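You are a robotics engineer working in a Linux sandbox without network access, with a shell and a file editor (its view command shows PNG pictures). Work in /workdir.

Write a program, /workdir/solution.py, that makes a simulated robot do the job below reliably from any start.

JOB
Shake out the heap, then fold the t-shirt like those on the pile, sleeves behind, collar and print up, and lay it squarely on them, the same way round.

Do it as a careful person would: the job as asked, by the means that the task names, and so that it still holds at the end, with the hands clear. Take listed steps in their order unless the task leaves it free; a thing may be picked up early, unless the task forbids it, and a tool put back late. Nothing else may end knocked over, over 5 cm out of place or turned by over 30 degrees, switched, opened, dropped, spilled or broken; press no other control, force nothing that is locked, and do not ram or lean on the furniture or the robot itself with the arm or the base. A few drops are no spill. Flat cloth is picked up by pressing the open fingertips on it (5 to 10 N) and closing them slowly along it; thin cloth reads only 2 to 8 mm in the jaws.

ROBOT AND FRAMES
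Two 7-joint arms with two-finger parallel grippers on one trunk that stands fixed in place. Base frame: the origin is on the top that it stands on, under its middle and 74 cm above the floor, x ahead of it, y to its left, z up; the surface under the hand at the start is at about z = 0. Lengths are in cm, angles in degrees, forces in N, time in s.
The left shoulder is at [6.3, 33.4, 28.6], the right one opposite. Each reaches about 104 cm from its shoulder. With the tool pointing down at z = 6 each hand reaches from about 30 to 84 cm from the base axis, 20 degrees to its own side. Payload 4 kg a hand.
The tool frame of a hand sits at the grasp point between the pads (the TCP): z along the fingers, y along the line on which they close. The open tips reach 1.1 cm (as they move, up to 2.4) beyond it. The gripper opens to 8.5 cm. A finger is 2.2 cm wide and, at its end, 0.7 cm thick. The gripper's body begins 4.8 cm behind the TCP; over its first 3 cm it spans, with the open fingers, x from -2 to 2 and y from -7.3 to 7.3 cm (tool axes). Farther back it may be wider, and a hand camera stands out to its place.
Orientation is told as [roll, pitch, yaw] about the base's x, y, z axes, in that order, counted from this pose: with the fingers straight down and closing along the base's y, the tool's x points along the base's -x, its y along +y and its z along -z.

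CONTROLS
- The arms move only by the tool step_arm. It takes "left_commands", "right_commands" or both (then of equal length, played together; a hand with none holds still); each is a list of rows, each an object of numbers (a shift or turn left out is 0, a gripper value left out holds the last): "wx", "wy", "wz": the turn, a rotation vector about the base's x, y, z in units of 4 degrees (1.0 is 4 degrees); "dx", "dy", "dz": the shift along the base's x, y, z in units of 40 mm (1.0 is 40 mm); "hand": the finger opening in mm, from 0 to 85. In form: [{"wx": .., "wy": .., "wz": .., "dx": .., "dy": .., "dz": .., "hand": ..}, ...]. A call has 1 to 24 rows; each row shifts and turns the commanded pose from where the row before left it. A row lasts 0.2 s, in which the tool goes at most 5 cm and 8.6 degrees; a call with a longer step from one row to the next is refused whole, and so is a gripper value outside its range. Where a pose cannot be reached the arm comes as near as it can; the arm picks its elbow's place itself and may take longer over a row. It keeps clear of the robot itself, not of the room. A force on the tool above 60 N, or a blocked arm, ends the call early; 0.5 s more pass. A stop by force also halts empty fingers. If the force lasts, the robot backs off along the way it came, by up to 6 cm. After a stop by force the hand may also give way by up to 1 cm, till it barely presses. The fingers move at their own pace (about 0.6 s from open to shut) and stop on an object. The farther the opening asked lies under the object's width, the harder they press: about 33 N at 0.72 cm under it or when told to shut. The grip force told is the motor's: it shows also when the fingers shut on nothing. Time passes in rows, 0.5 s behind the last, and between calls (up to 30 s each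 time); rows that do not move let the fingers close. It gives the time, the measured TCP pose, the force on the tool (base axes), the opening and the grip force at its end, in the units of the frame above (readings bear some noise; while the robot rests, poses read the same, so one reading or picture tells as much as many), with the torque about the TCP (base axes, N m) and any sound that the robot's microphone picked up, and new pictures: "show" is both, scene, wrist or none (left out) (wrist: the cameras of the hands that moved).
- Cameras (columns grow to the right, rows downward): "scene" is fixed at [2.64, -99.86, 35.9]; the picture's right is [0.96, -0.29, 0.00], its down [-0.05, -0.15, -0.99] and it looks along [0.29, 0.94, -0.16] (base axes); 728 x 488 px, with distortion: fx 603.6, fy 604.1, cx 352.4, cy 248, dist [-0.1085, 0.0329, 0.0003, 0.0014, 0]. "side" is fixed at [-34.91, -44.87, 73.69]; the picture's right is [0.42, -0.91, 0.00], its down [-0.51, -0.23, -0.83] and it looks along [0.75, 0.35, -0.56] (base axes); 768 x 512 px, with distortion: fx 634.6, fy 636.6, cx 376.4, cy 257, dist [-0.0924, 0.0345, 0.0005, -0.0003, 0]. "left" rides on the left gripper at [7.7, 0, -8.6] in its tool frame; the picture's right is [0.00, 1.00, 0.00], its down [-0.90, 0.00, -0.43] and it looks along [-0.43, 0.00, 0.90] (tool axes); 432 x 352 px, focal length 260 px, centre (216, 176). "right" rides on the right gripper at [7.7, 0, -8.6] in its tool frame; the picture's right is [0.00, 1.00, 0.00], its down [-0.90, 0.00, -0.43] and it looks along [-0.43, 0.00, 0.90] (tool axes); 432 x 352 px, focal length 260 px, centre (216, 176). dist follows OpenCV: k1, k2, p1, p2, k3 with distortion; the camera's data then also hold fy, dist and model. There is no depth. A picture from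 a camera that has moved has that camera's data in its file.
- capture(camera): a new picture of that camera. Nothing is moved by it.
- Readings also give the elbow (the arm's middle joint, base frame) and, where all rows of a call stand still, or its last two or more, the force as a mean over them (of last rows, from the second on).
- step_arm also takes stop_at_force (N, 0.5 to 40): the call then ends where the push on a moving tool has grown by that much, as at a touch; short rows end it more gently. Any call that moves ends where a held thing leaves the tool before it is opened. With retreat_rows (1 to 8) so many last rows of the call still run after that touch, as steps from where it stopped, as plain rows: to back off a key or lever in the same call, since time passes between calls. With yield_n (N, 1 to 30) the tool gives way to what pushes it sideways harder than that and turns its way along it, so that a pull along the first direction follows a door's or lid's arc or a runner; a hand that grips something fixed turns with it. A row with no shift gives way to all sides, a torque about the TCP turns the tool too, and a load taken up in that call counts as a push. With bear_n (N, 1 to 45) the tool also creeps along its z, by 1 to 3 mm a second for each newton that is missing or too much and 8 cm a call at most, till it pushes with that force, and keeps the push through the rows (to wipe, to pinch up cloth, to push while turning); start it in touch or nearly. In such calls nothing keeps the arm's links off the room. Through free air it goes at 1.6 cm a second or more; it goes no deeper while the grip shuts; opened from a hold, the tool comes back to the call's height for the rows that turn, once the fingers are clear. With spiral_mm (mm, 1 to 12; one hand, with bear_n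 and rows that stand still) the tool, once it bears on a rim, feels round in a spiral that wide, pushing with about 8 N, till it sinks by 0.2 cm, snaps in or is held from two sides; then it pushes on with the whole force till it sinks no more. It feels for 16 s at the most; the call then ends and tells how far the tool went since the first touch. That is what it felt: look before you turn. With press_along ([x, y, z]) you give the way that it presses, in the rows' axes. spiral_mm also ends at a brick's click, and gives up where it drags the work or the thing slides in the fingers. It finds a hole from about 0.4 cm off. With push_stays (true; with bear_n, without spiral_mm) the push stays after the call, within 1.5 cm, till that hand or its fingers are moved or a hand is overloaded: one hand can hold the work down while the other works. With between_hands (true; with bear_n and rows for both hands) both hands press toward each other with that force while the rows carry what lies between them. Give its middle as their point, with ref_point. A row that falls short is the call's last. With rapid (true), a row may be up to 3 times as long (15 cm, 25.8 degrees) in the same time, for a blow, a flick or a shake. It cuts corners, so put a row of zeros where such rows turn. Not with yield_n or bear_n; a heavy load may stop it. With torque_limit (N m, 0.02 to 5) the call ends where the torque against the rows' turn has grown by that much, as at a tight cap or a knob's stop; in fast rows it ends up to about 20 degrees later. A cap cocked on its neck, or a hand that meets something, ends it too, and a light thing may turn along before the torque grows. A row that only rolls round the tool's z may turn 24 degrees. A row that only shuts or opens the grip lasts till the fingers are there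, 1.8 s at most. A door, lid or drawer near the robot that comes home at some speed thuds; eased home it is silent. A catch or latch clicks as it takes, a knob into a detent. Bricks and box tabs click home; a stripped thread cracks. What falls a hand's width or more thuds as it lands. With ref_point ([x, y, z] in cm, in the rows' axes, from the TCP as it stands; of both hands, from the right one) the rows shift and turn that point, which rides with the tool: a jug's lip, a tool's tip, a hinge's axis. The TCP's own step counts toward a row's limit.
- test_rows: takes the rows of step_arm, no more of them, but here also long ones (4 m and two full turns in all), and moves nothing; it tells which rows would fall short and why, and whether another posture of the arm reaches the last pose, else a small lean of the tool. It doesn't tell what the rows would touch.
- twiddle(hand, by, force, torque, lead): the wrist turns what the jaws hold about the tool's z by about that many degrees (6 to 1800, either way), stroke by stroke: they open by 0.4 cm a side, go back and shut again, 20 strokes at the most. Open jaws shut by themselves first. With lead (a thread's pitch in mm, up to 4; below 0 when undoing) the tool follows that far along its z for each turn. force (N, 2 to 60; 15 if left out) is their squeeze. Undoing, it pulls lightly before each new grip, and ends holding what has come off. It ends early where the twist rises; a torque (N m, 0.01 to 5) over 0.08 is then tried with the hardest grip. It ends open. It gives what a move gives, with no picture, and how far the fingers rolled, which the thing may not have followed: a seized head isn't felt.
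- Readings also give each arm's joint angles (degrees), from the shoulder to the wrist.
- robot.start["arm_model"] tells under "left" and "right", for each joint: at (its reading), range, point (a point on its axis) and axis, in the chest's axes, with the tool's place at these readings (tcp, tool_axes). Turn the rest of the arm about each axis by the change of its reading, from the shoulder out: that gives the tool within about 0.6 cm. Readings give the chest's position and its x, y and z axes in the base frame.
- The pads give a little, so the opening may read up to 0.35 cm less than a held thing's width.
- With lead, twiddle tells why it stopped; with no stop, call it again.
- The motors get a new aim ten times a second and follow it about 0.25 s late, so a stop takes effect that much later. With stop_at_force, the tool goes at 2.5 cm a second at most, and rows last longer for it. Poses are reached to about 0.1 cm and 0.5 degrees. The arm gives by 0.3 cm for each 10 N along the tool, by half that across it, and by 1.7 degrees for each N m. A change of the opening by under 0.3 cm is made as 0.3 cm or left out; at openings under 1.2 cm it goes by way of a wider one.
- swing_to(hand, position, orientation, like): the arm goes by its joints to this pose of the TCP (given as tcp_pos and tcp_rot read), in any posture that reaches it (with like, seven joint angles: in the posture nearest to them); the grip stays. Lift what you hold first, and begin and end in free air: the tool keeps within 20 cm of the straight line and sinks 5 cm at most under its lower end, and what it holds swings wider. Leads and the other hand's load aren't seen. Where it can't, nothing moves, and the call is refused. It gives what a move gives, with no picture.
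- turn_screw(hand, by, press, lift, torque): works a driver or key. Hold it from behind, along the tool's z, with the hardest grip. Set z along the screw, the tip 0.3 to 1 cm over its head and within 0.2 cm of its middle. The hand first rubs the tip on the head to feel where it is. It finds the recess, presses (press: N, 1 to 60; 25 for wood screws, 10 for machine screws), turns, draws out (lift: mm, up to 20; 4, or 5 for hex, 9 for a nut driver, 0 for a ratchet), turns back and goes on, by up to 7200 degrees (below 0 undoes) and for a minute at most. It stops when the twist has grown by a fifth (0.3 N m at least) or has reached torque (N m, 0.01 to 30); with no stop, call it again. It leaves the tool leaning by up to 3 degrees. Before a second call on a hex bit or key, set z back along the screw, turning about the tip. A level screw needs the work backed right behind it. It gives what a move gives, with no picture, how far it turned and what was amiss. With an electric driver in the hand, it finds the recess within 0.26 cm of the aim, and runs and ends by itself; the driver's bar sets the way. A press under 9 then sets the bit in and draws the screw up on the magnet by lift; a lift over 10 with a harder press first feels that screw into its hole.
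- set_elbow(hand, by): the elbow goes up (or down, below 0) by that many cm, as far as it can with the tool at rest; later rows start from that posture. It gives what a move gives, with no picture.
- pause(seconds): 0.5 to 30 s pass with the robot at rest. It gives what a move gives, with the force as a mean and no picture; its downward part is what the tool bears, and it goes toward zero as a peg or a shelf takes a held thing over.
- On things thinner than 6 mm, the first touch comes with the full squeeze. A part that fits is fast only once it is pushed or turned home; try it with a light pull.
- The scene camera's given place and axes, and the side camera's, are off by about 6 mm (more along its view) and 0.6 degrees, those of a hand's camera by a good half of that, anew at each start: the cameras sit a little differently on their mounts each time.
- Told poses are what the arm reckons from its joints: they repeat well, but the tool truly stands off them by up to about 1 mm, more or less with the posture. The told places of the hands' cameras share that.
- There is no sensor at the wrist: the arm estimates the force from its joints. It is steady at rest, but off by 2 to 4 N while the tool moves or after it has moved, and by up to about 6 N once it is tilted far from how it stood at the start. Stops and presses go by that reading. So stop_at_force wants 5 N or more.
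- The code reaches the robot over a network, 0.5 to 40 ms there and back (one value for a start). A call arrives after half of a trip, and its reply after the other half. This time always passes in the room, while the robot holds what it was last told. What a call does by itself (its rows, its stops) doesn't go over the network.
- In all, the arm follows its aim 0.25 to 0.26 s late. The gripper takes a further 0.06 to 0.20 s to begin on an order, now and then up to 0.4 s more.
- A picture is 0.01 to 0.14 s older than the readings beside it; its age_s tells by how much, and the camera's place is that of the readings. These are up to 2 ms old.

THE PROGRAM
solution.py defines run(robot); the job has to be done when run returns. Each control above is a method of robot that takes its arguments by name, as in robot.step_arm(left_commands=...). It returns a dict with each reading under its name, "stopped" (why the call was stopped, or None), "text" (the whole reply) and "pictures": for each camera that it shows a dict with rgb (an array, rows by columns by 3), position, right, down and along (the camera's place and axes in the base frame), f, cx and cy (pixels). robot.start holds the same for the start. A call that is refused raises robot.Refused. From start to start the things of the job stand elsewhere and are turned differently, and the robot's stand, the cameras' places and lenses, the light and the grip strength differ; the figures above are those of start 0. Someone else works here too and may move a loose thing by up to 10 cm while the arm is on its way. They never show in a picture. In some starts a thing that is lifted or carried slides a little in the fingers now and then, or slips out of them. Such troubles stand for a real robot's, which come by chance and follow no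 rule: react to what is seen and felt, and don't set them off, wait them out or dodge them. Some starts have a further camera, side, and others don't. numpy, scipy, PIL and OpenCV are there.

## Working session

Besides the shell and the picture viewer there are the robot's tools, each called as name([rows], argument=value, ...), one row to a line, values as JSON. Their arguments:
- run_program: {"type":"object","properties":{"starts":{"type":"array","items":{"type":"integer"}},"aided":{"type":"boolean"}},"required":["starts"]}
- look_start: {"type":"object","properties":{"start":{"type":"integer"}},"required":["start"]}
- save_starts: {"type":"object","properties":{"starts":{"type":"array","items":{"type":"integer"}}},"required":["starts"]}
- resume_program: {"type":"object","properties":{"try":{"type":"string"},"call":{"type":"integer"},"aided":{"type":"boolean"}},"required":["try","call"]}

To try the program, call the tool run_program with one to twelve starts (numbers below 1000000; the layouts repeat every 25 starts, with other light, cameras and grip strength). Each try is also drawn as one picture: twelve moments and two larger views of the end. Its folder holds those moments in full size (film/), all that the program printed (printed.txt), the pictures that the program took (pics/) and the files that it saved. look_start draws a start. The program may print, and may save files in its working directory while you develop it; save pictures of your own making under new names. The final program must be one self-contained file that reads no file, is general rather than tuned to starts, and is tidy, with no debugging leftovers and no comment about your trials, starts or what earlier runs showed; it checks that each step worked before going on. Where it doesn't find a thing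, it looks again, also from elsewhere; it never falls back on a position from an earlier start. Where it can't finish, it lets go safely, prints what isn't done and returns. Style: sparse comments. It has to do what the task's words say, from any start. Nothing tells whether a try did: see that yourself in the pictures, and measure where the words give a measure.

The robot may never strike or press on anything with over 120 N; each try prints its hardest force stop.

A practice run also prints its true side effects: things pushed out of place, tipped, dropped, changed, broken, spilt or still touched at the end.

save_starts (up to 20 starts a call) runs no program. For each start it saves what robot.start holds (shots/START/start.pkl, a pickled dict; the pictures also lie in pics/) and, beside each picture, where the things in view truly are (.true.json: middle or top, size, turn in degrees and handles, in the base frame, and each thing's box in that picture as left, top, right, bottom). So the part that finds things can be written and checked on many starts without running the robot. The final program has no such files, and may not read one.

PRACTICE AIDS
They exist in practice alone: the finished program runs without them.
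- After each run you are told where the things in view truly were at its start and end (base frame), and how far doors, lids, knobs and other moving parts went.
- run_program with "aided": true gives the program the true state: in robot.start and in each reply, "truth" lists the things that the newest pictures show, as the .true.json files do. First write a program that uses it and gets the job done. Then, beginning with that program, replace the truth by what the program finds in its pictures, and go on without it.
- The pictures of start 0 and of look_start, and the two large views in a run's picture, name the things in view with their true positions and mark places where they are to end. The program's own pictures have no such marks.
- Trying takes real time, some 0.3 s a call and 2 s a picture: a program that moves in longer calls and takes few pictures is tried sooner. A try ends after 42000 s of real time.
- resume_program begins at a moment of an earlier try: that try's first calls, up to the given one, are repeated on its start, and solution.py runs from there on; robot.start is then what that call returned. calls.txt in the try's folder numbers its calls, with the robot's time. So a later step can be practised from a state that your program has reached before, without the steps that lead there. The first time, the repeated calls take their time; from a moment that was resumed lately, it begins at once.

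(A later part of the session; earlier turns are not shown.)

```bash
cd /workdir && cat src/e_look.py src/f_plan.py src/f_transfer.py src/g_hands.py
```

```text
class Eyes:
    """Takes the hand cameras to where they see something."""

    def __init__(self, rig):
        self.rig, self.room = rig, rig.room

    def view(self, camera):
        poses = {h: self.rig.now(h) for h in HANDS}
        return View(self.rig.picture(camera), self.room, poses, camera if camera in HANDS else None)

    def stations(self, hand, points, height, slant):
        """Poses that see the points, those first whose line of sight has the slant asked for."""
        leans = range(-36, 37, 6)
        options = np.array(list(itertools.product(range(0, 360, 15), leans, leans, (0, 6, 12), (-0.33, -0.22, -0.1))))
        poses = np.c_[np.zeros((len(options), 3)), options[:, :3]]
        axes, target = tool_axes(poses), (points.min(0) + points.max(0)) / 2
        sight = np.einsum("nij,nj->ni", axes, CAMERA_AXES[2] + options[:, 4:] * CAMERA_AXES[1])
        sight /= np.linalg.norm(sight, axis=1)[:, None]
        eye = target + sight * ((height - options[:, 3] - target[2]) / np.minimum(sight[:, 2], -0.1))[:, None]
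        poses[:, :3] = eye - axes @ CAMERA_AT
        x, y, z = np.einsum("kj,nij,npi->knp", CAMERA_AXES, axes, points - eye[:, None], optimize=True)
        x, y = x / z, y / z
        missed = (np.abs(x) > 0.8) | (y < -0.65) | behind_fingers(x, y)
        cost = 40 * np.linalg.norm(sight[:, :2] - slant, axis=1) + 0.3 * options[:, 3] + 45 * missed.mean(1)
        near = np.argsort(cost)[:4000]
        poses, cost = poses[near], cost[near]
        room, _, q = self.room.alone(hand, poses)
        present = self.room.arms[hand].joints(self.rig.now(hand))[0]
        cost += 0.02 * np.abs(q - present).max(1) + 0.08 * np.abs(q[:, 3]) + 2 * np.maximum(3 - room, 0)
        order = [i for i in np.argsort(cost) if room[i] > 0.5 and abs(q[i, 3]) < 60]
        return [(cost[i], hand, poses[i]) for i in order[:40:8]]

    def look_at(self, points, height=57.0, slant=(0.0, 0.0), hands=HANDS):
        options = [s for h in hands for s in self.stations(h, np.atleast_2d(points), height, slant)]
        for _, hand, station in sorted(options, key=lambda s: s[0]):
            try:
                self.rig.bring({hand: station}, 85)
            except Trouble:
                continue
            self.rig.settle()
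            return self.view(hand)
        raise Trouble("no place to look from")

    def pile_at(self, near):
        """Looks at a place from three sides and measures the pile, if it is there."""
        hand = min(HANDS, key=lambda h: np.linalg.norm(near - self.room.arms[h].shoulder[:2]))
        views = [self.look_at(at(near, 4), 48, hands=[hand])]
        chart = Chart(views, self.room.table, 4.0)
        parts = [b for b in chart.blobs(chart.cloth, 60) if np.linalg.norm(chart.middle(b) - near) < 20]
        if not parts or chart.area(parts[0] & chart.sun) < 15:
            return None
        near = chart.middle(parts[0])
        if np.linalg.norm(views[0].pic["position"][:2] - near) > 7:
            views = [self.look_at(at(near, 4), 48, hands=[hand])]
        return read_pile(views + self.beside(hand, near), self.room.table, near)

    def beside(self, hand, near):
        """Two more views from either side. The hand only shifts, so that errors in the camera's aim cancel out."""
        rig, here = self.rig, self.rig.now(hand)
        pairs = [here + np.outer((1, -1), np.r_[far * heading(here[3] + 90 + turn), 0, 0, 0, 0]) + [0, 0, rise, 0, 0, 0]
                 for far in (11, 7, 4) for turn in (0, 25, -25, 50, -50) for rise in (0, -6, 5)]
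        for pair in pairs:
            if self.room.spare({**in_rows({hand: [here, *pair]}), OTHER[hand]: rig.now(OTHER[hand])}) > -0.5:
                views = []
                for station in pair:
                    rig.follow({hand: station})
                    rig.settle()
                    views.append(self.view(hand))
                return views
        return [self.look_at(at(near, 4), 42, s * heading(here[3] + 90), [hand]) for s in (-0.3, 0.3)]

    def search(self, inspect, ignore=None):
        """Inspects the teal things in sight, then the parts of the table that aren't, till something is found."""
        table, tried = self.room.table, []
        views = [self.view(camera) for camera in self.rig.robot.start["pictures"]]
        for _ in range(10):
            chart = Chart(views, table, 3.0)
            wanted = chart.on_table & (ignore.distance(chart.xy) > 0 if ignore else True)
            parts = sorted(chart.blobs(chart.cloth & wanted, 30), key=lambda b: 0 if ignore else -(b & chart.sun).sum())
            places = [chart.middle(b) for b in parts]
            unseen = ndimage.distance_transform_edt((chart.count == 0) & wanted) * chart.CELL
            if unseen.max() > 4:
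                places.append(chart.place(np.unravel_index(unseen.argmax(), unseen.shape)))
            places += [table.world([-u, -v]) for v in (60, 100, 20) for u in (60, 25)]
            near = next((p for p in places if all(np.linalg.norm(p - t) > 10 for t in tried)), None)
            if near is None:
                break
            tried.append(near)
            try:
                found = inspect(near)
            except Trouble:
                continue
            if found:
                return found
            views += [self.view(h) for h in HANDS]
        return None

    def shirt_at(self, places, z=0.4):
        """The outline of the loose shirt at about these places, from as many views as it takes to see all round it."""
        places, pile = np.atleast_2d(places), self.room.pile
        near, views = places.mean(0), []
        height = np.clip(28 + 1.2 * np.linalg.norm(places - near, axis=1).max(), 46, 57)
        for slant in ((0, 0), (0, 0), (0, 0.25), (0, -0.25), (0.25, 0)):
            views.append(self.look_at(np.c_[places, np.zeros(len(places))], height, slant))
            chart = Chart(views, self.room.table, z)
            parts = chart.blobs(chart.cloth & ~chart.behind(pile), 40)
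            parts = [b for b in parts if pile.distance(chart.middle(b)) > 3 or np.linalg.norm(chart.middle(b) - near) < 10]
            if not parts:
                return None
            unseen = ndimage.binary_dilation(parts[0], iterations=2) & (chart.count == 0) & chart.on_table
            if unseen.sum() < 25:
                break
            places = chart.xy[ndimage.binary_dilation(unseen, iterations=12)]
            places = places[::len(places) // 20]
        return Shape(chart, parts[0])

    def confirm(self, shape, hands):
        """Checks from close by that the cloth still lies as it did."""
        if any(shape.has_moved(self.view(hand), self.room.pile) for hand in hands):
            raise Trouble("the shirt has been moved")


# ---------------------------------------------------------------- planning

PINCH_Z = 2.7
HOVER = 10.0
EASE = 1.5


def lifted(poses, by):
    return np.asarray(poses) + [0, 0, by, 0, 0, 0]


def track(frame, closing, *points):
    """Poses from points (u, v, z, lean toward the closing bearing) of a frame; closing counts from its u."""
    points = np.array([np.r_[p, 0][:4] for p in points], float)
    angle = frame.angle + closing
    return np.c_[frame.world(points[:, :2]), points[:, 2], np.full(len(points), angle + 90),
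                 points[:, 3:] * heading(angle)]


def held_line(*stations):
    """Two tracks from stations (middle, bearing that the cloth faces, width, height) of a line between the hands."""
    return [np.array([pose(middle + side * width / 2 * heading(angle + 90), z, angle + 90)
                      for middle, angle, width, z in stations]) for side in (1, -1)]


def arc(frame, closing, start, end, rise, low=PINCH_Z, lean=0.0):
    """A track that turns a point of the cloth over, from start to end (u, v)."""
    start, end = np.array(start, float), np.array(end, float)
    turn = np.radians([0, 30, 60, 90, 120, 150, 180])
    share = (1 - np.cos(turn)) / 2
    return track(frame, closing, *[(*(start + s * (end - start)), PINCH_Z + rise * np.sin(t) + s * (low - PINCH_Z), lean * s)
                                   for s, t in zip(share, turn)])


class Planner:
    """Chooses the hands for one or two tracks, and how they turn and lean along them."""

    LEANS = np.array(list(itertools.product((-30, -15, 0, 15, 30), (-45, -30, -15, 0, 15, 30, 45))), float)

    def __init__(self, room):
        self.room = room

    @staticmethod
    def shortage(room):
        return np.maximum(2.5 - room, 0) ** 2 + 60 * np.maximum(-room, 0) + 30 * (room < 0) + 300 * (room < -0.7)

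    def leaned(self, hand, poses, turn, pinched, leans=LEANS):
        """Each pose with each lean: poses, costs, balls, joints. Both fingertips must be level where they pinch."""
        poses = np.repeat(poses[..., None, :], len(leans), -2)
        poses[..., 3] += turn
        side = np.moveaxis(heading(poses[..., 3]), 0, -1)
        poses[..., 4:] += leans[:, :1] * side + leans[:, 1:] * side[..., ::-1] * [-1, 1]
        room, balls, q = self.room.alone(hand, poses.reshape(-1, 6))
        cost = (self.shortage(room) + (q[:, 3] / 45) ** 2).reshape(poses.shape[:-1]) + leans ** 2 @ [1 / 350, 1 / 1100]
        if pinched:
            cost[..., 0, :] += 1e3 * (leans[:, 1] != 0) + (leans[:, 0] / 15) ** 2
        return poses, cost, balls.reshape(*cost.shape, -1, 3), q.reshape(*cost.shape, 6)

    def rough(self, tracks):
        """A quick cost for each of many pairs of tracks."""
        cost = [np.min([self.leaned(h, tracks, turn, False, self.LEANS[3::7])[1].min(-1).sum(-1) for turn in (0, 180)], 0)
                for h in HANDS]
        return (cost[0] + cost[1][:, ::-1]).min(1)

    def changes(self, q):
        """What it costs to go from each lean to each, for every step of a track with these joint angles."""
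        change = ((self.LEANS[:, None] - self.LEANS) ** 2).sum(-1) / 300
        jump = np.abs(q[:-1, :, None, 3] - q[1:, None, :, 3])
        return np.where(change > 3.1, 1e4, change) + (np.maximum(jump - 45, 0) / 4) ** 2

    @staticmethod
    def smoothest(cost, changes):
        """The cheapest sequence of leans; cost has an axis for the steps and one for each hand."""
        totals = [cost[0]]
        for k, step in enumerate(cost[1:]):
            total = totals[-1]
            for change in changes:
                total = (np.moveaxis(total, 0, -1)[..., None] + change[k]).min(-2)
            totals.append(total + step)
        path, extra = [], 0
        for k, total in reversed(list(enumerate(totals))):
            path.append(np.unravel_index((total + extra).argmin(), total.shape))
            extra = sum(np.ix_(*[change[k - 1][:, i] for change, i in zip(changes, path[-1])]))
        return totals[-1].min(), np.transpose(path[::-1])

    def plan(self, tracks, hands=None, turns=(0, 20, -20), held=None, pinched=False):
        """Gives the cost and the ways (hand -> poses), which are None if there is no room.

        With held (hand -> pose) the tracks go on from a grip that is already closed.
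        """
        tracks = [np.vstack([lifted(t[0], 0 if held else HOVER), t, lifted(t[-1], HOVER * (t[-1, 2] < 15))]) for t in tracks]
        choices = []
        for order in [hands] if hands else itertools.permutations(HANDS, len(tracks)):
            options = []
            for hand, way in zip(order, tracks):
                options.append([])
                for angle in [wrap(held[hand][3] - way[0, 3])] if held else [t + flip for t in turns for flip in (0, 180)]:
                    poses, cost, balls, q = self.leaned(hand, way, angle, pinched or not held)
                    options[-1].append((hand, poses, cost + (0 if held else (wrap(2 * angle) / 30) ** 2), balls, q))
            choices += [(sum(o[2].min(1).sum() for o in choice), choice) for choice in itertools.product(*options)]
        best = (900, None)
        for least, choice in sorted(choices, key=lambda c: c[0]):
            if least >= min(best[0], 400):
                break
            order, poses, costs, balls, joints = zip(*choice)
            cost = costs[0].copy() if len(order) == 1 else self.paired(costs, balls, best[0])
            if cost is None:
                continue
            cost[1] += cost[0]
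            cost[-2] += cost[-1]
            total, picks = self.smoothest(cost[1:-1], [self.changes(q[1:-1]) for q in joints])
            ways = {h: p[1 + np.arange(len(i)), i] for h, p, i in zip(order, poses, picks)}
            whole = {h: np.vstack([lifted(w[0], 0 if held else HOVER), w]) for h, w in ways.items()}
            if total < best[0] and self.room.spare(in_rows(whole)) > -1.2:
                best = (total, ways)
        return best if best[1] else (np.inf, None)

    def paired(self, costs, balls, most):
        """The costs of two hands' leans together, or None as soon as they are bound to exceed the most."""
        cost = costs[0][:, :, None] + costs[1][:, None]
        for k, (i, j) in enumerate(zip(costs[0] < 300, costs[1] < 300)):
            if not (i.any() and j.any()):
                return None
            cost[k][np.ix_(i, j)] += self.shortage(self.room.apart(balls[0][k, i], balls[1][k, j]))
            if cost[k].min() > 300 or cost.min((1, 2)).sum() >= most:
                return None
        return cost


class Transfer:
    """Plans how both hands take the folded shirt by its fold, let it hang, and lay it on the pile.

    A station is the middle (x, y, z) between the pinches, the collar's bearing, and for each hand its pitch about
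    the fold, its yaw and its roll. The stations are moved till the arms and the cloth have room.
    """

    HANG, FREE = 22.0, slice(4, 13)
    LIFT = ((0, 4), (1.5, 9), (3, 17), (5, 25))
    LAY = ((27, 22), (23, 20), (19, 19), (14, 15), (9.5, 11), (5, 7.3), (0, 4))

    def __init__(self, room, grips, goal):
        """The grips are those of the left and the right hand; the goal is a frame on the place for their middle."""
        self.room, self.goal, self.span = room, goal, np.linalg.norm(grips[0] - grips[1])
        start = Frame(np.mean(grips, 0), bearing(grips[0] - grips[1]) - 90)
        turned = start.angle + wrap(goal.angle - start.angle)
        first = [(*start.world((u, 0)), z, start.angle) for u, z in self.LIFT]
        last = [(*goal.world((u, 0)), room.pile.top + z, turned) for u, z in self.LAY]
        line = np.vstack([first, np.linspace(first[-1], last[0], 11)[1:-1], last])
        self.aim = np.c_[line, np.zeros((len(line), 6))]
        self.aim[self.FREE, 2] = 29
        firm = np.array([100, 1, 0.4, 0.15] + [0] * 9 + [0.2, 0.4, 0.7, 1, 1, 1, 1])
        self.hold = np.c_[np.outer(firm, [2, 2, 3, 0.7]), np.tile((0.02, 0.04, 0.02), (len(line), 2))]
        self.hold[self.FREE, 2] = 0.1
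        self.hold[0, 4:] = (30, 0.1, 0.06) * 2

    def ways(self, x, flips):
        ways = {}
        for hand, side, flip, turns in zip(HANDS, (1, -1), flips, np.split(x[:, 4:], 2, 1)):
            angle, (pitch, yaw, roll) = np.radians(x[:, 3]), np.radians(turns).T
            axes = about(2, angle) @ about(1, pitch) @ about(2, yaw + np.pi / 2) @ about(1, roll) @ about(2, flip * np.pi)
            ways[hand] = poses_of(x[:, :3] + side * self.span / 2 * np.c_[heading(x[:, 3] + 90).T, 0 * angle], axes @ DOWN_POSE)
        return ways

    def survey(self, x, flips):
        """For each station the joint angles, and then all the gaps that must stay open."""
        room, pile = self.room, self.room.pile
        gaps, balls, joints = zip(*(room.gaps(*item) for item in self.ways(x, flips).items()))
        palms = np.concatenate([b[:, 12:18] for b in balls], 1)
        over_pile = palms[..., 2] - pile.top - 3 + np.maximum(pile.distance(palms), 0)
        apart = np.linalg.norm(balls[0][:, :, None] - balls[1][:, None], axis=-1) - Arm.RADII - Arm.RADII[:, None]
        links = np.concatenate([b[:, :8] for b in balls], 1)
        before_mast = links[..., 0] + (links[..., 2] - 11) / 4 + 2.5 * np.maximum(np.abs(links[..., 1]) - 4, 0) - 6
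        u, v = heading(x[:, 3]).T, heading(x[:, 3] + 90).T
        cloth = np.stack([np.c_[x[:, :2] + s * v + np.maximum(down + 2 - x[:, 2:3], 0) * u, np.maximum(x[:, 2] - down, 2)]
                          for s in (-8, 0, 8) for down in (5, 13, 21)], 1)
        hem = x[:, 2] - self.HANG - pile.top + np.maximum(pile.distance(x[:, :2]) - 3, 0)
        return np.c_[*joints, *gaps, over_pile, apart.min(2) - room.GAP, before_mast, room.around(cloth) - 1.5, hem]

    def solve(self, flips, via, pitch):
        """Gives the cost and the stations. The first guess passes a place and leans the left hand by the pitch."""
        x, count = self.aim.copy(), len(self.aim)
        x[self.FREE, :2] += np.sin(np.linspace(0, np.pi, 11)[1:-1, None]) * (via - x[self.FREE, :2].mean(0))
        x[:, [6, 9]] = 20, -15
        x[:, 4] = pitch * np.clip(np.linspace(-1, 1, count), 0, 1)
        step = np.diff(np.eye(count), axis=0)
        twists = np.kron(np.eye(count) - np.eye(count)[0], np.diag([0] * 4 + [0, 0.04, 0.04] * 2))
        bends = np.vstack([twists, np.kron(step, np.diag([0.15] * 3 + [0.06] + [0.05] * 6))])
        stiff, hold, steps = bends.T @ bends, self.hold.ravel() ** 2, np.kron(step, np.eye(12))

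        def judge(x):
            nudged = (x + 0.02 * np.eye(11, 10, -1)[:, None]).reshape(-1, 10)
            joints, gaps = np.split(self.survey(nudged, flips).reshape(11, count, -1), [12], -1)
            gaps[:, :self.FREE.start, -1] = gaps[:, self.FREE.stop:, -1] = 9
            lack = 0.5 * np.maximum(2 - gaps, 0) + 2.5 * np.maximum(0.6 - gaps, 0)
            slopes = np.moveaxis(lack[1:] - lack[0], 0, 1) / 0.02
            jumps = steps @ joints[0].ravel()
            rates = np.clip(linalg.block_diag(*np.moveaxis(joints[1:] - joints[0], 0, -1)) / 0.02, -50, 50)
            fast = np.abs(jumps) > 30
            rates = (0.01 + 0.1 * fast)[:, None] * (steps @ rates)
            jumps = 0.01 * jumps + 0.1 * fast * (jumps - 30 * np.sign(jumps))
            flat, off = x.ravel(), (x - self.aim).ravel()
            return ((lack[0] ** 2).sum() + jumps @ jumps + flat @ stiff @ flat + hold @ off ** 2,
                    (slopes @ lack[0][..., None]).ravel() + jumps @ rates + stiff @ flat + hold * off,
                    linalg.block_diag(*slopes @ np.swapaxes(slopes, 1, 2)) + rates.T @ rates + stiff + np.diag(hold))

        now, damping = judge(x), 0.3
        for _ in range(80):
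            tried = x - np.linalg.solve(now[2] + damping * np.diag(np.tile([1] * 3 + [0.1] * 7, count)), now[1]).reshape(x.shape)
            new = judge(tried)
            if new[0] >= now[0]:
                damping = damping * 4 + 0.01
                continue
            gain, x, now, damping = now[0] - new[0], tried, new, damping / 2.5
            if gain < 0.001 * now[0] and damping < 0.1:
                break
        return now[0], x


# ---------------------------------------------------------------- handling cloth

class Hands:
    """Pinches, carries and lets go."""

    def __init__(self, rig, eyes):
        self.rig, self.eyes = rig, eyes

    def approach(self, ways, shape, opening=35):
        self.rig.bring({h: np.vstack([lifted(w[0], HOVER), w]) for h, w in in_rows(ways).items()}, opening)
        self.eyes.confirm(shape, ways)

    def pinch(self, ways, force=7):
        self.rig.follow({h: w[0] for h, w in ways.items()}, step=4)
        press = dict(bear_n=force, press_along=[0, 0, -1]) if force else {}
        self.rig.play({h: [{}, {}, {"hand": 0}] for h in ways}, **press)
        self.check(ways)

    def check(self, hands):
        for hand in hands:
            if self.rig.width(hand) < 0.06:
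                raise Trouble(f"the {hand} hand holds nothing")

    def carry(self, ways, part=slice(1, None), step=4.8):
        self.rig.follow({h: w[part] for h, w in ways.items()}, step)

    def stretch(self, most):
        """Draws the hands apart till the cloth is taut, and eases it again."""
        left, right = (self.rig.now(h)[:2] for h in HANDS)
        gain = (most - np.linalg.norm(left - right)) / 2
        out = {h: s * np.r_[unit(left - right), 0, 0, 0, 0] for h, s in zip(HANDS, (1, -1))}
        if gain > 0.5:
            ways = in_rows({h: [self.rig.now(h), self.rig.now(h) + gain * d] for h, d in out.items()}, 1.0)
            if self.rig.play({h: self.rig.rows(w) for h, w in ways.items()}, stop_at_force=7):
                self.rig.follow({h: self.rig.now(h) - EASE * d for h, d in out.items()})

    def shake(self):
        rows = [{"dz": z} for z in (-1.8, 0, 1.8, 0)] * 2
        self.rig.play({h: rows for h in HANDS}, rapid=True)

    def release(self, hands, opening=30, away=(0.0, 0.0)):
        self.rig.play({h: [{"hand": opening}] for h in hands})
        self.rig.follow({h: [lifted(self.rig.now(h), z) + np.r_[away, 0, 0, 0, 0] for z in (3, HOVER)] for h in hands})

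    def let_go(self):
        """Sets down whatever the hands hold, opens them and lifts them clear."""
        rig = self.rig
        rig.settle()
        holding = [h for h in HANDS if rig.holds(h)]
        drop = min([rig.now(h)[2] - 6 for h in holding], default=0)
        for drop in np.arange(drop, 2, -4):
            ways = in_rows({h: [rig.now(h), lifted(rig.now(h), -drop * (h in holding))] for h in HANDS}, 2.0)
            if rig.room.spare(ways) > -1.5:
                rig.play({h: rig.rows(ways[h]) for h in holding}, stop_at_force=10)
                break
        shut = [h for h in HANDS if rig.width(h) < 2.5 or h in holding]
        if shut:
            rig.play({h: [{"hand": max(35, 10 * rig.width(h) + 20)}] for h in shut})
        low = [h for h in HANDS if rig.now(h)[2] < 12]
        if low:
            rig.follow({h: lifted(rig.now(h), 14 - rig.now(h)[2]) for h in low})
```

```bash
cd /workdir && cat src/h_job.py src/z_dev.py
```

```text
# ---------------------------------------------------------------- the moves, as tracks

SLEEVE_GRIP = (14.0, 17.0)
SIDE_LINES = (0.2, 0.4)
TOW_GRIP = 0.1


def line_of(p, q, frame):
    """The middle of two pinches, the bearing across them, that bearing turned to the frame's, and their distance."""
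    angle = bearing(p - q) - 90
    return (p + q) / 2, angle, angle + wrap(frame.angle - angle), np.linalg.norm(p - q)


def hem_tracks(p, q, inward, frame):
    """Lifts the shirt by its hem till it hangs free, and draws it down onto the frame; p ends on the frame's left."""
    middle, start, end, span = line_of(p, q, frame)
    peeled, top = middle + 8 * inward, frame.world((27.5, 0))
    down = [(frame.world((u, 0)), end, span + 1.5, z) for u, z in ((27.5, 47), (13.5, 34), (-1.5, 19), (-13.5, 7), (-18.5, 3))]
    return held_line((middle, start, span, PINCH_Z), (peeled, start, span + 1.5, 16),
                     ((peeled + top) / 2, (start + end) / 2, span + 1.5, 34), *down)


def drape(frame, angle, span, low):
    stations = ((-15, 37), (-8, 15), (3, 7), (17, 3.5)) if low else ((-15, 37), (0, 21), (17, 3.5))
    return [(frame.world((u, 0)), angle, span, z) for u, z in stations]


def tip_tracks(p, q, frame, widest, low=False):
    """Lifts the shirt by two tips, spreads it in the air and draws it down onto the frame."""
    middle, start, end, span = line_of(p, q, frame)
    top = frame.world((-15, 0))
    return held_line((middle, start, span, PINCH_Z), (middle, start, span, 14), ((middle + top) / 2, (start + end) / 2, span, 28),
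                     (top, end, span, 37), *drape(frame, end, max(widest, span), low))


def side_tracks(frame, side, half, grips):
    """Turns a side in; the grips (u, v) at the hem and the sleeve are given as for the left side."""
    return [arc(frame, -90 * side, (u, side * v), (u, side * (2 * line - v)), 0.8 * (v - line), 3.3, 25)
            for (u, v), line in zip(grips, np.add(half, SIDE_LINES))]


def collar_tracks(frame, grips, pile):
    """Turns the upper half over onto the lower, so that it is as long as the shirts on the pile."""
    line = HALF_LENGTH - pile.length + 0.25
    return [arc(frame, 180, (u, v), (2 * line - u, v), 15, 4.5, 20) for u, v in grips]


class Places:
    """Knows the frames in which a shirt can be spread, folded and taken away."""

    def __init__(self, room, planner):
        self.room, self.planner, self.known = room, planner, {}
        self.half = room.pile.width / 2
        ground = along(mirrored([(-23, 0), (-23, 17), (3, 17), (5, 21), (12, 22), (19, 14), (23, 5), (23, 0)]), 4)
        frames = [Frame((x, y), a) for x in range(22, 56, 3) for y in range(-24, 25, 3) for a in range(0, 360, 15)]
        xy = np.array([f.world(ground) for f in frames])
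        free = np.minimum(room.around(np.dstack([xy, np.zeros(xy.shape[:2])])), room.pile.distance(xy))
        free = np.minimum(free, room.table.inside(xy) - 2).min(1)
        self.frames = [f for f, gap in zip(frames, free) if gap > 0]
        self.costs = 2 * np.maximum(3 - free[free > 0], 0) ** 2
        self.pile = room.pile
        for pair in np.array(self.folds(Frame((0, 0), 0)))[:, :, [0, -1]]:
            self.costs += planner.rough(np.array([f.carry(pair) for f in self.frames]))
            keep = np.argsort(self.costs)[:max(60, (self.costs < 150).sum())]
            self.frames, self.costs = [self.frames[i] for i in keep], self.costs[keep]
        self.costs += [(wrap(bearing(self.pile.world((30, 0)) - f.centre) - f.angle) / 15) ** 2 for f in self.frames]

    def folds(self, frame, margin=0.0):
        return [*(side_tracks(frame, s, self.half, [(-20 - margin, 14.8 + margin), np.add(SLEEVE_GRIP, margin)]) for s in (1, -1)),
                collar_tracks(frame, [(18.3 + margin, s * (self.half - 2)) for s in (1, -1)], self.pile)]

    def total(self, moves):
        """The cost of some moves; infinite if there is no room for one of them."""
        total = 0
        for tracks in moves:
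            total += self.planner.plan(tracks)[0] if total < np.inf else 0
        return total

    def cost(self, frame):
        """The cost of all the moves in a frame, allowing for a shirt that comes to lie a little off."""
        if frame not in self.known:
            p, q = frame.world([(-12, 14.7), (-12, -14.7)])
            total = self.total(self.folds(frame) + [hem_tracks(p, q, frame.u, frame)])
            if total < np.inf:
                for tracks in self.folds(frame, 1.5) + self.folds(Frame(frame.world((-2, 0)), frame.angle))[:2]:
                    total += min(self.planner.plan(tracks)[0], 400) / 2
                total += min(self.tow(Frame(frame.centre, frame.angle + 180))[0], 400)
            self.known[frame] = total
        return self.known[frame]

    def nearness(self, frame):
        """1 for the frames that are much like this one, else 0."""
        return np.array([np.linalg.norm(f.centre - frame.centre) < 5 and abs(wrap(f.angle - frame.angle)) < 10
                         for f in self.frames], float)

    def suits(self, frame):
        """Whether a shirt can be folded where it lies; if not, frames like this one become dearer."""
        if self.total(self.folds(frame)) < np.inf:
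            return True
        more = 150 * self.nearness(frame)
        self.costs += more
        self.known.update({f: self.cost(f) + m for f, m in zip(self.frames, more) if m})
        return False

    def tow(self, start):
        """The cost and the way from a pinch to the pile; failing that, the way to a place from which to go on."""
        hand = min(HANDS, key=lambda h: np.linalg.norm(self.room.pile.centre - self.room.arms[h].shoulder[:2]))
        cost, line = Tow(self.room, hand, start).solve()
        more, ways = self.planner.plan([line], hands=(hand,), turns=(0,))
        if ways:
            return 2 * cost + more, ways, True
        for end in range(np.argmax(line[:, 2] > 6.01), 3, -1):
            part = line[:end].copy()
            part[-1, 2] = 4
            more, ways = self.planner.plan([part], turns=(0,))
            if ways:
                return 2 * cost + more + 100, ways, False
        return np.inf, None, False

    def best(self, options):
        """The cheapest of options (cost, bearing, frame -> tracks) in any frame: the frame and the ways, or None."""
        centres, angles = np.array([f.centre for f in self.frames]), np.array([f.angle for f in self.frames])
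        costs = np.array([self.costs + extra + (wrap(angles - angle) / 14) ** 2 for extra, angle, _ in options])
        found = []
        for _ in range(40):
            k, i = np.unravel_index(costs.argmin(), costs.shape)
            if len(found) == 3 or costs[k, i] == np.inf:
                break
            frame, (extra, angle, tracks) = self.frames[i], options[k]
            cost, ways = self.planner.plan(tracks(frame)) if self.cost(frame) < np.inf else (np.inf, None)
            if ways:
                found.append((cost + self.cost(frame) + extra + (wrap(frame.angle - angle) / 14) ** 2, i, k, frame, ways))
            near = (np.linalg.norm(centres - frame.centre, axis=1) < 5) * 10.0 + 4
            costs[k] += near * (np.abs(wrap(angles - frame.angle)) < 10) * (0.3 if ways else 1)
            costs[k, i] = np.inf
        return min(found)[3:] if found else None


# ---------------------------------------------------------------- the job

class Job:
    """Looks, tells how far the shirt has come, and makes the next move."""

    def __init__(self, robot):
        self.room = Room(robot.start, find_table(list(robot.start["pictures"].values())))
        self.rig = Rig(robot, self.room)
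        self.eyes, self.planner = Eyes(self.rig), Planner(self.room)
        self.hands = Hands(self.rig, self.eyes)
        self.places = self.expected = self.frame = None
        self.folded, self.halved = frozenset(), False
        self.history = []

    def repeats(self, move):
        """How often this move was made since the last move of another kind."""
        return len(list(itertools.takewhile(move.__eq__, self.history[::-1])))

    def plan(self, tracks, **options):
        ways = self.planner.plan(tracks, **options)[1]
        if ways is None:
            raise Trouble("no room for the arms")
        return ways

    def expect(self, frame, points=mirrored(PATTERN)):
        self.expected = frame.world(np.array(points) * 1.05)

    def find_pile(self):
        known = self.room.pile
        pile = (known and self.eyes.pile_at(known.centre)) or self.eyes.search(self.eyes.pile_at)
        if pile is None:
            raise Trouble("the pile was not found")
        self.room.pile = pile
        if self.places is None or np.linalg.norm(pile.centre - self.places.pile.centre) > 2:
            self.places = Places(self.room, self.planner)

    def find_shirt(self):
        shape = self.expected is not None and self.eyes.shirt_at(self.expected, 1.5 if self.halved else 0.4)
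        shape = shape or self.eyes.search(self.eyes.shirt_at, self.room.pile)
        if shape is None:
            raise Trouble("the shirt was not found")
        self.expected = shape.outline[::len(shape.outline) // 16]
        return shape

    def spread(self, shape):
        """The flat or partly folded shirt that the outline shows, or None."""
        half = self.room.pile.width / 2
        guesses = [(Frame(f.world((HALF_LENGTH, 0)), f.angle), frozenset()) for _, f, _ in shape.hems()[:2]]
        if self.frame:
            for folded in {self.folded, self.folded | {1}, self.folded | {-1}}:
                middle = self.frame.world((0, -3.8 * sum(folded)))
                guesses += [(self.frame, folded), (Frame(self.frame.centre + shape.centre - middle, self.frame.angle), folded)]
        spreads = [s for s in (Spread(shape, *guess, half) for guess in guesses) if s.good]
        return min(spreads, key=lambda s: s.misfit, default=None)

    def step(self):
        """Makes one move; tells whether the job is done."""
        if self.places is None:
            self.find_pile()
        shape = self.find_shirt()
        box = self.halved_box(shape)
        if box:
            return self.stack(shape, box)
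        spread = self.spread(shape)
        self.halved = False
        self.frame, self.folded = (spread.frame, spread.folded) if spread else (None, frozenset())
        face_up = shape.chart.area(shape.sun) > 25
        if spread is None:
            self.unfold(shape, face_up)
        elif not self.folded and (face_up or not self.places.suits(self.frame)):
            hem = Frame(self.frame.world((-HALF_LENGTH, 0)), self.frame.angle)
            self.lay_by_hem(shape, hem, 2 * HALF_WIDTH, face_up) or self.unfold(shape, face_up)
        elif len(self.folded) < 2:
            self.fold_side(shape, -1 if 1 in self.folded else 1)
        else:
            side = max(spread.sides, key=lambda s: spread.sides[s].max())
            if spread.sides[side].max() > 1.8 and self.repeats("tuck") < 3:
                self.tuck(shape, side)
            else:
                self.fold_collar(shape)
        return False

    def unfold(self, shape, face_up):
        """Takes the hem if it shows, else the two outermost tips; draws the shirt into reach where need be."""
        hems = [h for h in shape.hems() if h[0] < 4.2 and self.repeats("hem") < 3]
        if hems and self.lay_by_hem(shape, *hems[0][1:], face_up):
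            return
        peaks, turn = shape.corners(30)
        pairs = list(itertools.combinations(peaks, 2))
        doubt = 0.04 * min(self.repeats("tips"), 4)
        worth = [np.linalg.norm(shape.outline[i] - shape.outline[j]) * self.rig.random.normal(1, doubt)
                 + 0.02 * (turn[i] + turn[j]) for i, j in pairs]
        for k in np.argsort(worth)[::-1][:1 + 3 * self.repeats("draw")]:
            if self.shake_out(shape, *map(shape.tip, pairs[k])):
                return
        self.draw(shape)

    def shake_out(self, shape, p, q):
        table = self.room.table
        p, q = sorted((p, q), key=lambda xy: table.local(xy)[1])
        if self.planner.plan([t[:2] for t in tip_tracks(p, q, table, 0)])[1] is None:
            return False
        rolled = self.repeats("tips") > 0 and shape.area < 650
        # A shirt that is wound round the line between its tips unwinds when it is drawn the right way over the table.
        back = 180 * (rolled and self.repeats("tips") % 2)
        found = self.places.best([(extra, bearing(a - b) - 90, lambda f, a=a, b=b: tip_tracks(
            *(a, b)[::-1 if back else 1], Frame(f.centre, f.angle + back), 44, rolled)) for extra, a, b in ((0, p, q), (150, q, p))])
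        if found is None:
            return False
        frame, ways = Frame(found[0].centre, found[0].angle + back), found[1]
        self.history.append("tips")
        self.hands.approach(ways, shape)
        self.hands.pinch(ways)
        self.expect(frame, mirrored([(-17, 18), (18, 24)]))
        self.hands.carry(ways, slice(1, 4))
        self.hands.stretch(44)
        self.hands.shake()
        held = {h: self.rig.now(h) for h in sorted(HANDS, key=lambda h: -frame.local(self.rig.now(h))[1])}
        span = np.linalg.norm(held["left"][:2] - held["right"][:2])
        down = self.planner.plan(held_line(*drape(frame, frame.angle, span, rolled)), hands=tuple(held), held=held)[1]
        self.hands.carry(down or {h: w[4:] for h, w in ways.items()}, slice(0, None))
        self.hands.release(ways)
        return True

    def lay_by_hem(self, shape, hem, width, flip):
        corners = []
        for side in (1, -1):
            corner = hem.world((3, side * (width / 2 - 2)))
            corner = shape.inset(corner, side * hem.v, 1.5)
            corners.append(shape.inset(corner, -hem.u, 1.3 + 0.3 * self.repeats("hem")))
        p, q = corners[::-1] if flip else corners
        if self.planner.plan([t[:2] for t in hem_tracks(p, q, hem.u, hem)])[1] is None:
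            return False
        found = self.places.best([(0, bearing(p - q) - 90, lambda f: hem_tracks(p, q, hem.u, f))])
        if found is None:
            return False
        frame, ways = found
        self.history.append("hem")
        self.hands.approach(ways, shape)
        self.hands.pinch(ways)
        self.expect(frame)
        self.hands.carry(ways, slice(1, 4))
        self.hands.carry(ways, slice(4, None))
        self.hands.release(ways)
        return True

    def draw(self, shape):
        """Draws the shirt over the table to the working place: a heap by its top, anything flatter by its front edge."""
        self.history.append("draw")
        shift = np.mean([f.centre for f in self.places.frames[:20]], 0) - shape.centre
        if np.linalg.norm(shift) < 6:
            shift = 10 * heading(self.rig.random.uniform(0, 360))
        heap = shape.area < 450 and self.repeats("draw") < 2
        peaks = sorted(shape.corners(25)[0], key=lambda i: -shape.outline[i] @ shift)
        for grip in [shape.centre] * int(heap) + [shape.tip(i) for i in peaks] + [shape.centre]:
            top = heap and grip is shape.centre
            low, high = (6, 9) if top else (PINCH_Z, 5)
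            line = track(Frame(grip, bearing(shift)), 0, (0, 0, low),
                         *[(s * np.linalg.norm(shift), 0, high) for s in (0.1, 0.5, 0.9)], (np.linalg.norm(shift), 0, low))
            ways = self.planner.plan([line], turns=(0, 30, -30, 60, -60, 90))[1]
            if ways:
                self.hands.approach(ways, shape, 70 if top else 35)
                self.hands.pinch(ways, 0 if top else 7)
                self.expected = self.expected + shift
                self.hands.carry(ways)
                self.hands.release(ways, 70 if top else 35)
                return
        raise Trouble("the shirt is out of reach")

    def turn_over(self, shape, tracks, step):
        ways = self.plan(tracks)
        self.hands.approach(ways, shape)
        self.hands.pinch(ways)
        self.hands.carry(ways, step=step)
        self.hands.release(ways)

    def fold_side(self, shape, side):
        frame, move = self.frame, f"side {side}"
        deeper = 0.3 * min(self.repeats(move), 2)
        corner = shape.inset(frame.world((-19, side * 13)), -frame.u, 1.9)
        corner = shape.inset(corner, side * frame.v, 1.2 + deeper)
        sleeve = shape.inset(frame.world(np.multiply(SLEEVE_GRIP, (1, side))), frame.u, 1.6 + deeper)
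        self.history.append(move)
        self.turn_over(shape, side_tracks(frame, side, self.room.pile.width / 2, frame.local([corner, sleeve]) * [1, side]), 3)

    def tuck(self, shape, side):
        """Turns in a sleeve that sticks out of the folded side."""
        self.history.append("tuck")
        frame, half = self.frame, self.room.pile.width / 2
        u, v = max(frame.local(shape.outline) * [1, side], key=lambda uv: uv[1]) - [0, 1.2]
        self.turn_over(shape, [arc(frame, -90 * side, (u, side * v), (u, side * min(2 * half - v - 3, half - 4)), 4, 4.0, 20)], 3)

    def fold_collar(self, shape):
        frame, half = self.frame, self.room.pile.width / 2
        corners = [shape.inset(frame.world((16, s * (half - 2))), s * frame.v, 2.0) for s in (1, -1)]
        corners = [shape.inset(c, frame.u, 1.7 + 0.3 * min(self.repeats("half"), 2)) for c in corners]
        self.history.append("half")
        self.halved = True
        self.turn_over(shape, collar_tracks(frame, frame.local(corners), self.room.pile), 3.5)
        self.expect(frame, mirrored([(-23, half + 1), (1, half + 1)]))

    def halved_box(self, shape):
        """The frame of the finished fold, with u toward the collar, or None if it is not like those on the pile."""
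        pile, chart = self.room.pile, shape.chart
        if not (self.halved and chart.area(shape.sun) > 25):
            return None
        box, (length, width) = box_of(chart.xy[shape.mask], bearing(shape.centre - chart.middle(shape.sun)))
        self.measured = length, width, shape.area / length / width, box.local(chart.middle(shape.sun))
        fits = abs(length - pile.length) < 3.5 and abs(width - pile.width) < 3.5 and shape.area > 0.8 * length * width
        return box if fits else None

    def stack(self, shape, box):
        """Draws the folded shirt by its fold onto the pile."""
        self.history.append("stack")
        self.find_pile()
        grip = shape.inset(box.world((-9, 0)), -box.u, TOW_GRIP + 0.4 * min(self.repeats("stack") - 1, 2))
        _, ways, arrives = self.places.tow(Frame(grip, box.angle))
        if ways is None:
            raise Trouble("no way to the pile")
        self.hands.approach(ways, shape)
        self.hands.pinch(ways)
        self.hands.carry(ways, step=3.5)
        self.hands.release(ways, 35)
        end = next(iter(ways.values()))[-1]
        self.expect(Frame(end, 0), 14 * heading(np.arange(0, 360, 45)).T)
        return arrives


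def run(robot):
    job, trouble = Job(robot), None
    for hand in HANDS:
        job.rig.raise_elbow(hand)
    for _ in range(MOST_MOVES):
        try:
            if job.step():
                return
        except (Trouble, robot.Refused) as error:
            trouble = error
            job.hands.let_go()
    print(f"Not done: the shirt is not folded and on the pile ({trouble}).")


MOST_MOVES = 30


# ---- development only
import os, sys, time, pickle, traceback
INRUN = 'runs' in os.getcwd()
LOG = open('log.txt', 'w', buffering=1) if INRUN else sys.stdout
START = int(os.getcwd().split('start')[-1].split('_')[0]) if INRUN and 'start' in os.getcwd() else 0
T0 = time.time()
np.set_printoptions(precision=1, suppress=True, linewidth=200)
def log(*a): LOG.write(' '.join(map(str, a)) + '\n')
class Spy:
    def __init__(s, robot): s.r = robot; s.start = robot.start; s.Refused = robot.Refused; s.n = 0; s.truth = {}; s.note(robot.start)
    def note(s, r):
        for t in r.get('truth') or []:
            if 'own_corners' in t: s.truth = t
    def __getattr__(s, name):
        def call(**kw):
            r = getattr(s.r, name)(**kw); s.n += 1; s.note(r)
            who = [f.name for f in traceback.extract_stack()[:-1] if f.name not in ('play', 'follow', 'call', '<module>')][-3:]
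            if 'left_tcp_pos' in r and name != 'capture':
                n = max([len(v) for v in kw.values() if isinstance(v, list)] + [0])
                hs = [h for h in HANDS if h + '_commands' in kw or kw.get('hand') == h]
                log(f"#{s.n} [{time.time()-T0:.0f}s t={r['t']:.1f}] {name}/{n} {'>'.join(who)} {r['stopped'] or ''} " + ' | '.join(
                    f"{h[0]} {np.round(r[h+'_tcp_pos'],1).tolist()} F{r[h+'_force']} w{r[h+'_width']}/{r[h+'_finger_force']} q{np.round(r[h+'_joint angles']).astype(int).tolist()}" for h in hs))
            else: log(f"#{s.n} {name} {kw.get('camera','')} {'>'.join(who)}")
            return r
        return call
def dump(name, obj): pickle.dump(obj, open(name + '.pkl', 'wb'))
_View_init = View.__init__
VIEWS = []
def _view_init(self, pic, room, poses, own=None):
    _View_init(self, pic, room, poses, own)
    self.id = len(VIEWS); VIEWS.append(1)
    if INRUN:
        q = {k: v for k, v in pic.items() if k != 'rgb'}
        dump(f'v{self.id:03d}', (q, cv2.imencode('.png', pic['rgb'])[1], poses, own, (room.table.centre, room.table.angle)))
View.__init__ = _view_init
def _wrap(cls, name, after):
    f = getattr(cls, name)
    def g(self, *a, **k):
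        r = f(self, *a, **k); after(self, r, *a); return r
    g.__name__ = name; setattr(cls, name, g)
LOOKS = []
def _looked(job, s):
    t = job.rig.robot.truth; n = len(LOOKS); LOOKS.append(1)
    log('LOOK', n, f'area {s.area:.0f} sun {s.chart.area(s.sun):.0f} at', s.centre, 'views', len(s.chart.views), 'hems', [round(float(h[0]), 1) for h in s.hems()[:2]], 'open', t.get('lies_open'), 'top', t.get('top_z'))
    if INRUN: dump(f'look_{n}', (s.chart.views[0].id, t, s.centre)); dump(f'shape_{n}', (s.outline, [v.id for v in s.chart.views], len(job.history)))
def _sp(job, s, *a):
    if s: log('SPREAD', sorted(s.folded), s.frame.centre, round(s.frame.angle), f'misfit {s.misfit:.2f} missing {s.missing:.1f} beyond {s.beyond:.1f} hem {s.hem.min():.1f}..{s.hem.max():.1f} sides', [np.percentile(v, [0, 50, 100]).round(1).tolist() for v in s.sides.values()])
def _ap(hands, r, ways, *a):
    log('MOVE', JOB[0].history[-1], {h[0]: (w[0, :4].round(1).tolist(), w[-1, :3].round(1).tolist()) for h, w in ways.items()})
    if INRUN: dump(f'move_{len(LOOKS)-1}', (JOB[0].history[-1], ways))
JOB = []
_wrap(Job, 'find_shirt', _looked); _wrap(Job, 'spread', _sp); _wrap(Hands, 'approach', _ap)
_wrap(Job, '__init__', lambda j, r, *a: (JOB.append(j), log('TABLE', j.room.table.centre, j.room.table.angle)))
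_wrap(Job, 'find_pile', lambda j, r: (log('PILE', j.room.pile.centre, np.array([j.room.pile.angle, j.room.pile.length, j.room.pile.width, j.room.pile.top])), INRUN and dump('pile', vars(j.room.pile))))
_wrap(Places, 'best', lambda p, r, *a: log('FRAME', r and (r[0].centre, r[0].angle, round(p.cost(r[0])))))
_wrap(Job, 'halved_box', lambda j, r, *a: hasattr(j, 'measured') and log('HALVED', bool(r), r and (r.centre, round(r.angle)), np.array(j.__dict__.get('measured')[:3]) * [1, 1, 100], j.__dict__.pop('measured')[3]))
_step = Job.step
def _logged_step(job):
    try: return _step(job)
    except (Trouble, job.rig.robot.Refused) as e:
        log('TROUBLE', e, '<', '<'.join(f.name for f in traceback.extract_tb(e.__traceback__)[:1:-1] if f.name != 'g')); raise
Job.step = _logged_step
_run = run
def run(robot):
    robot = Spy(robot)
    try: _run(robot)
    except Exception: log('CRASH', traceback.format_exc()); raise
    log('HISTORY', JOB[0].history)
    after(JOB[0])
def after(job):
    pile = job.room.pile
    for k, sl in enumerate([(0, 0), .55 * pile.v, .55 * pile.u]):
        try: v = job.eyes.look_at(at(pile.centre, 5), 45 - 5 * (k > 0), sl)
        except Trouble: continue
        log('END', v.id, job.rig.robot.truth)
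        if INRUN: dump(f'look_e{k}', (v.id, job.rig.robot.truth, pile.centre))
```

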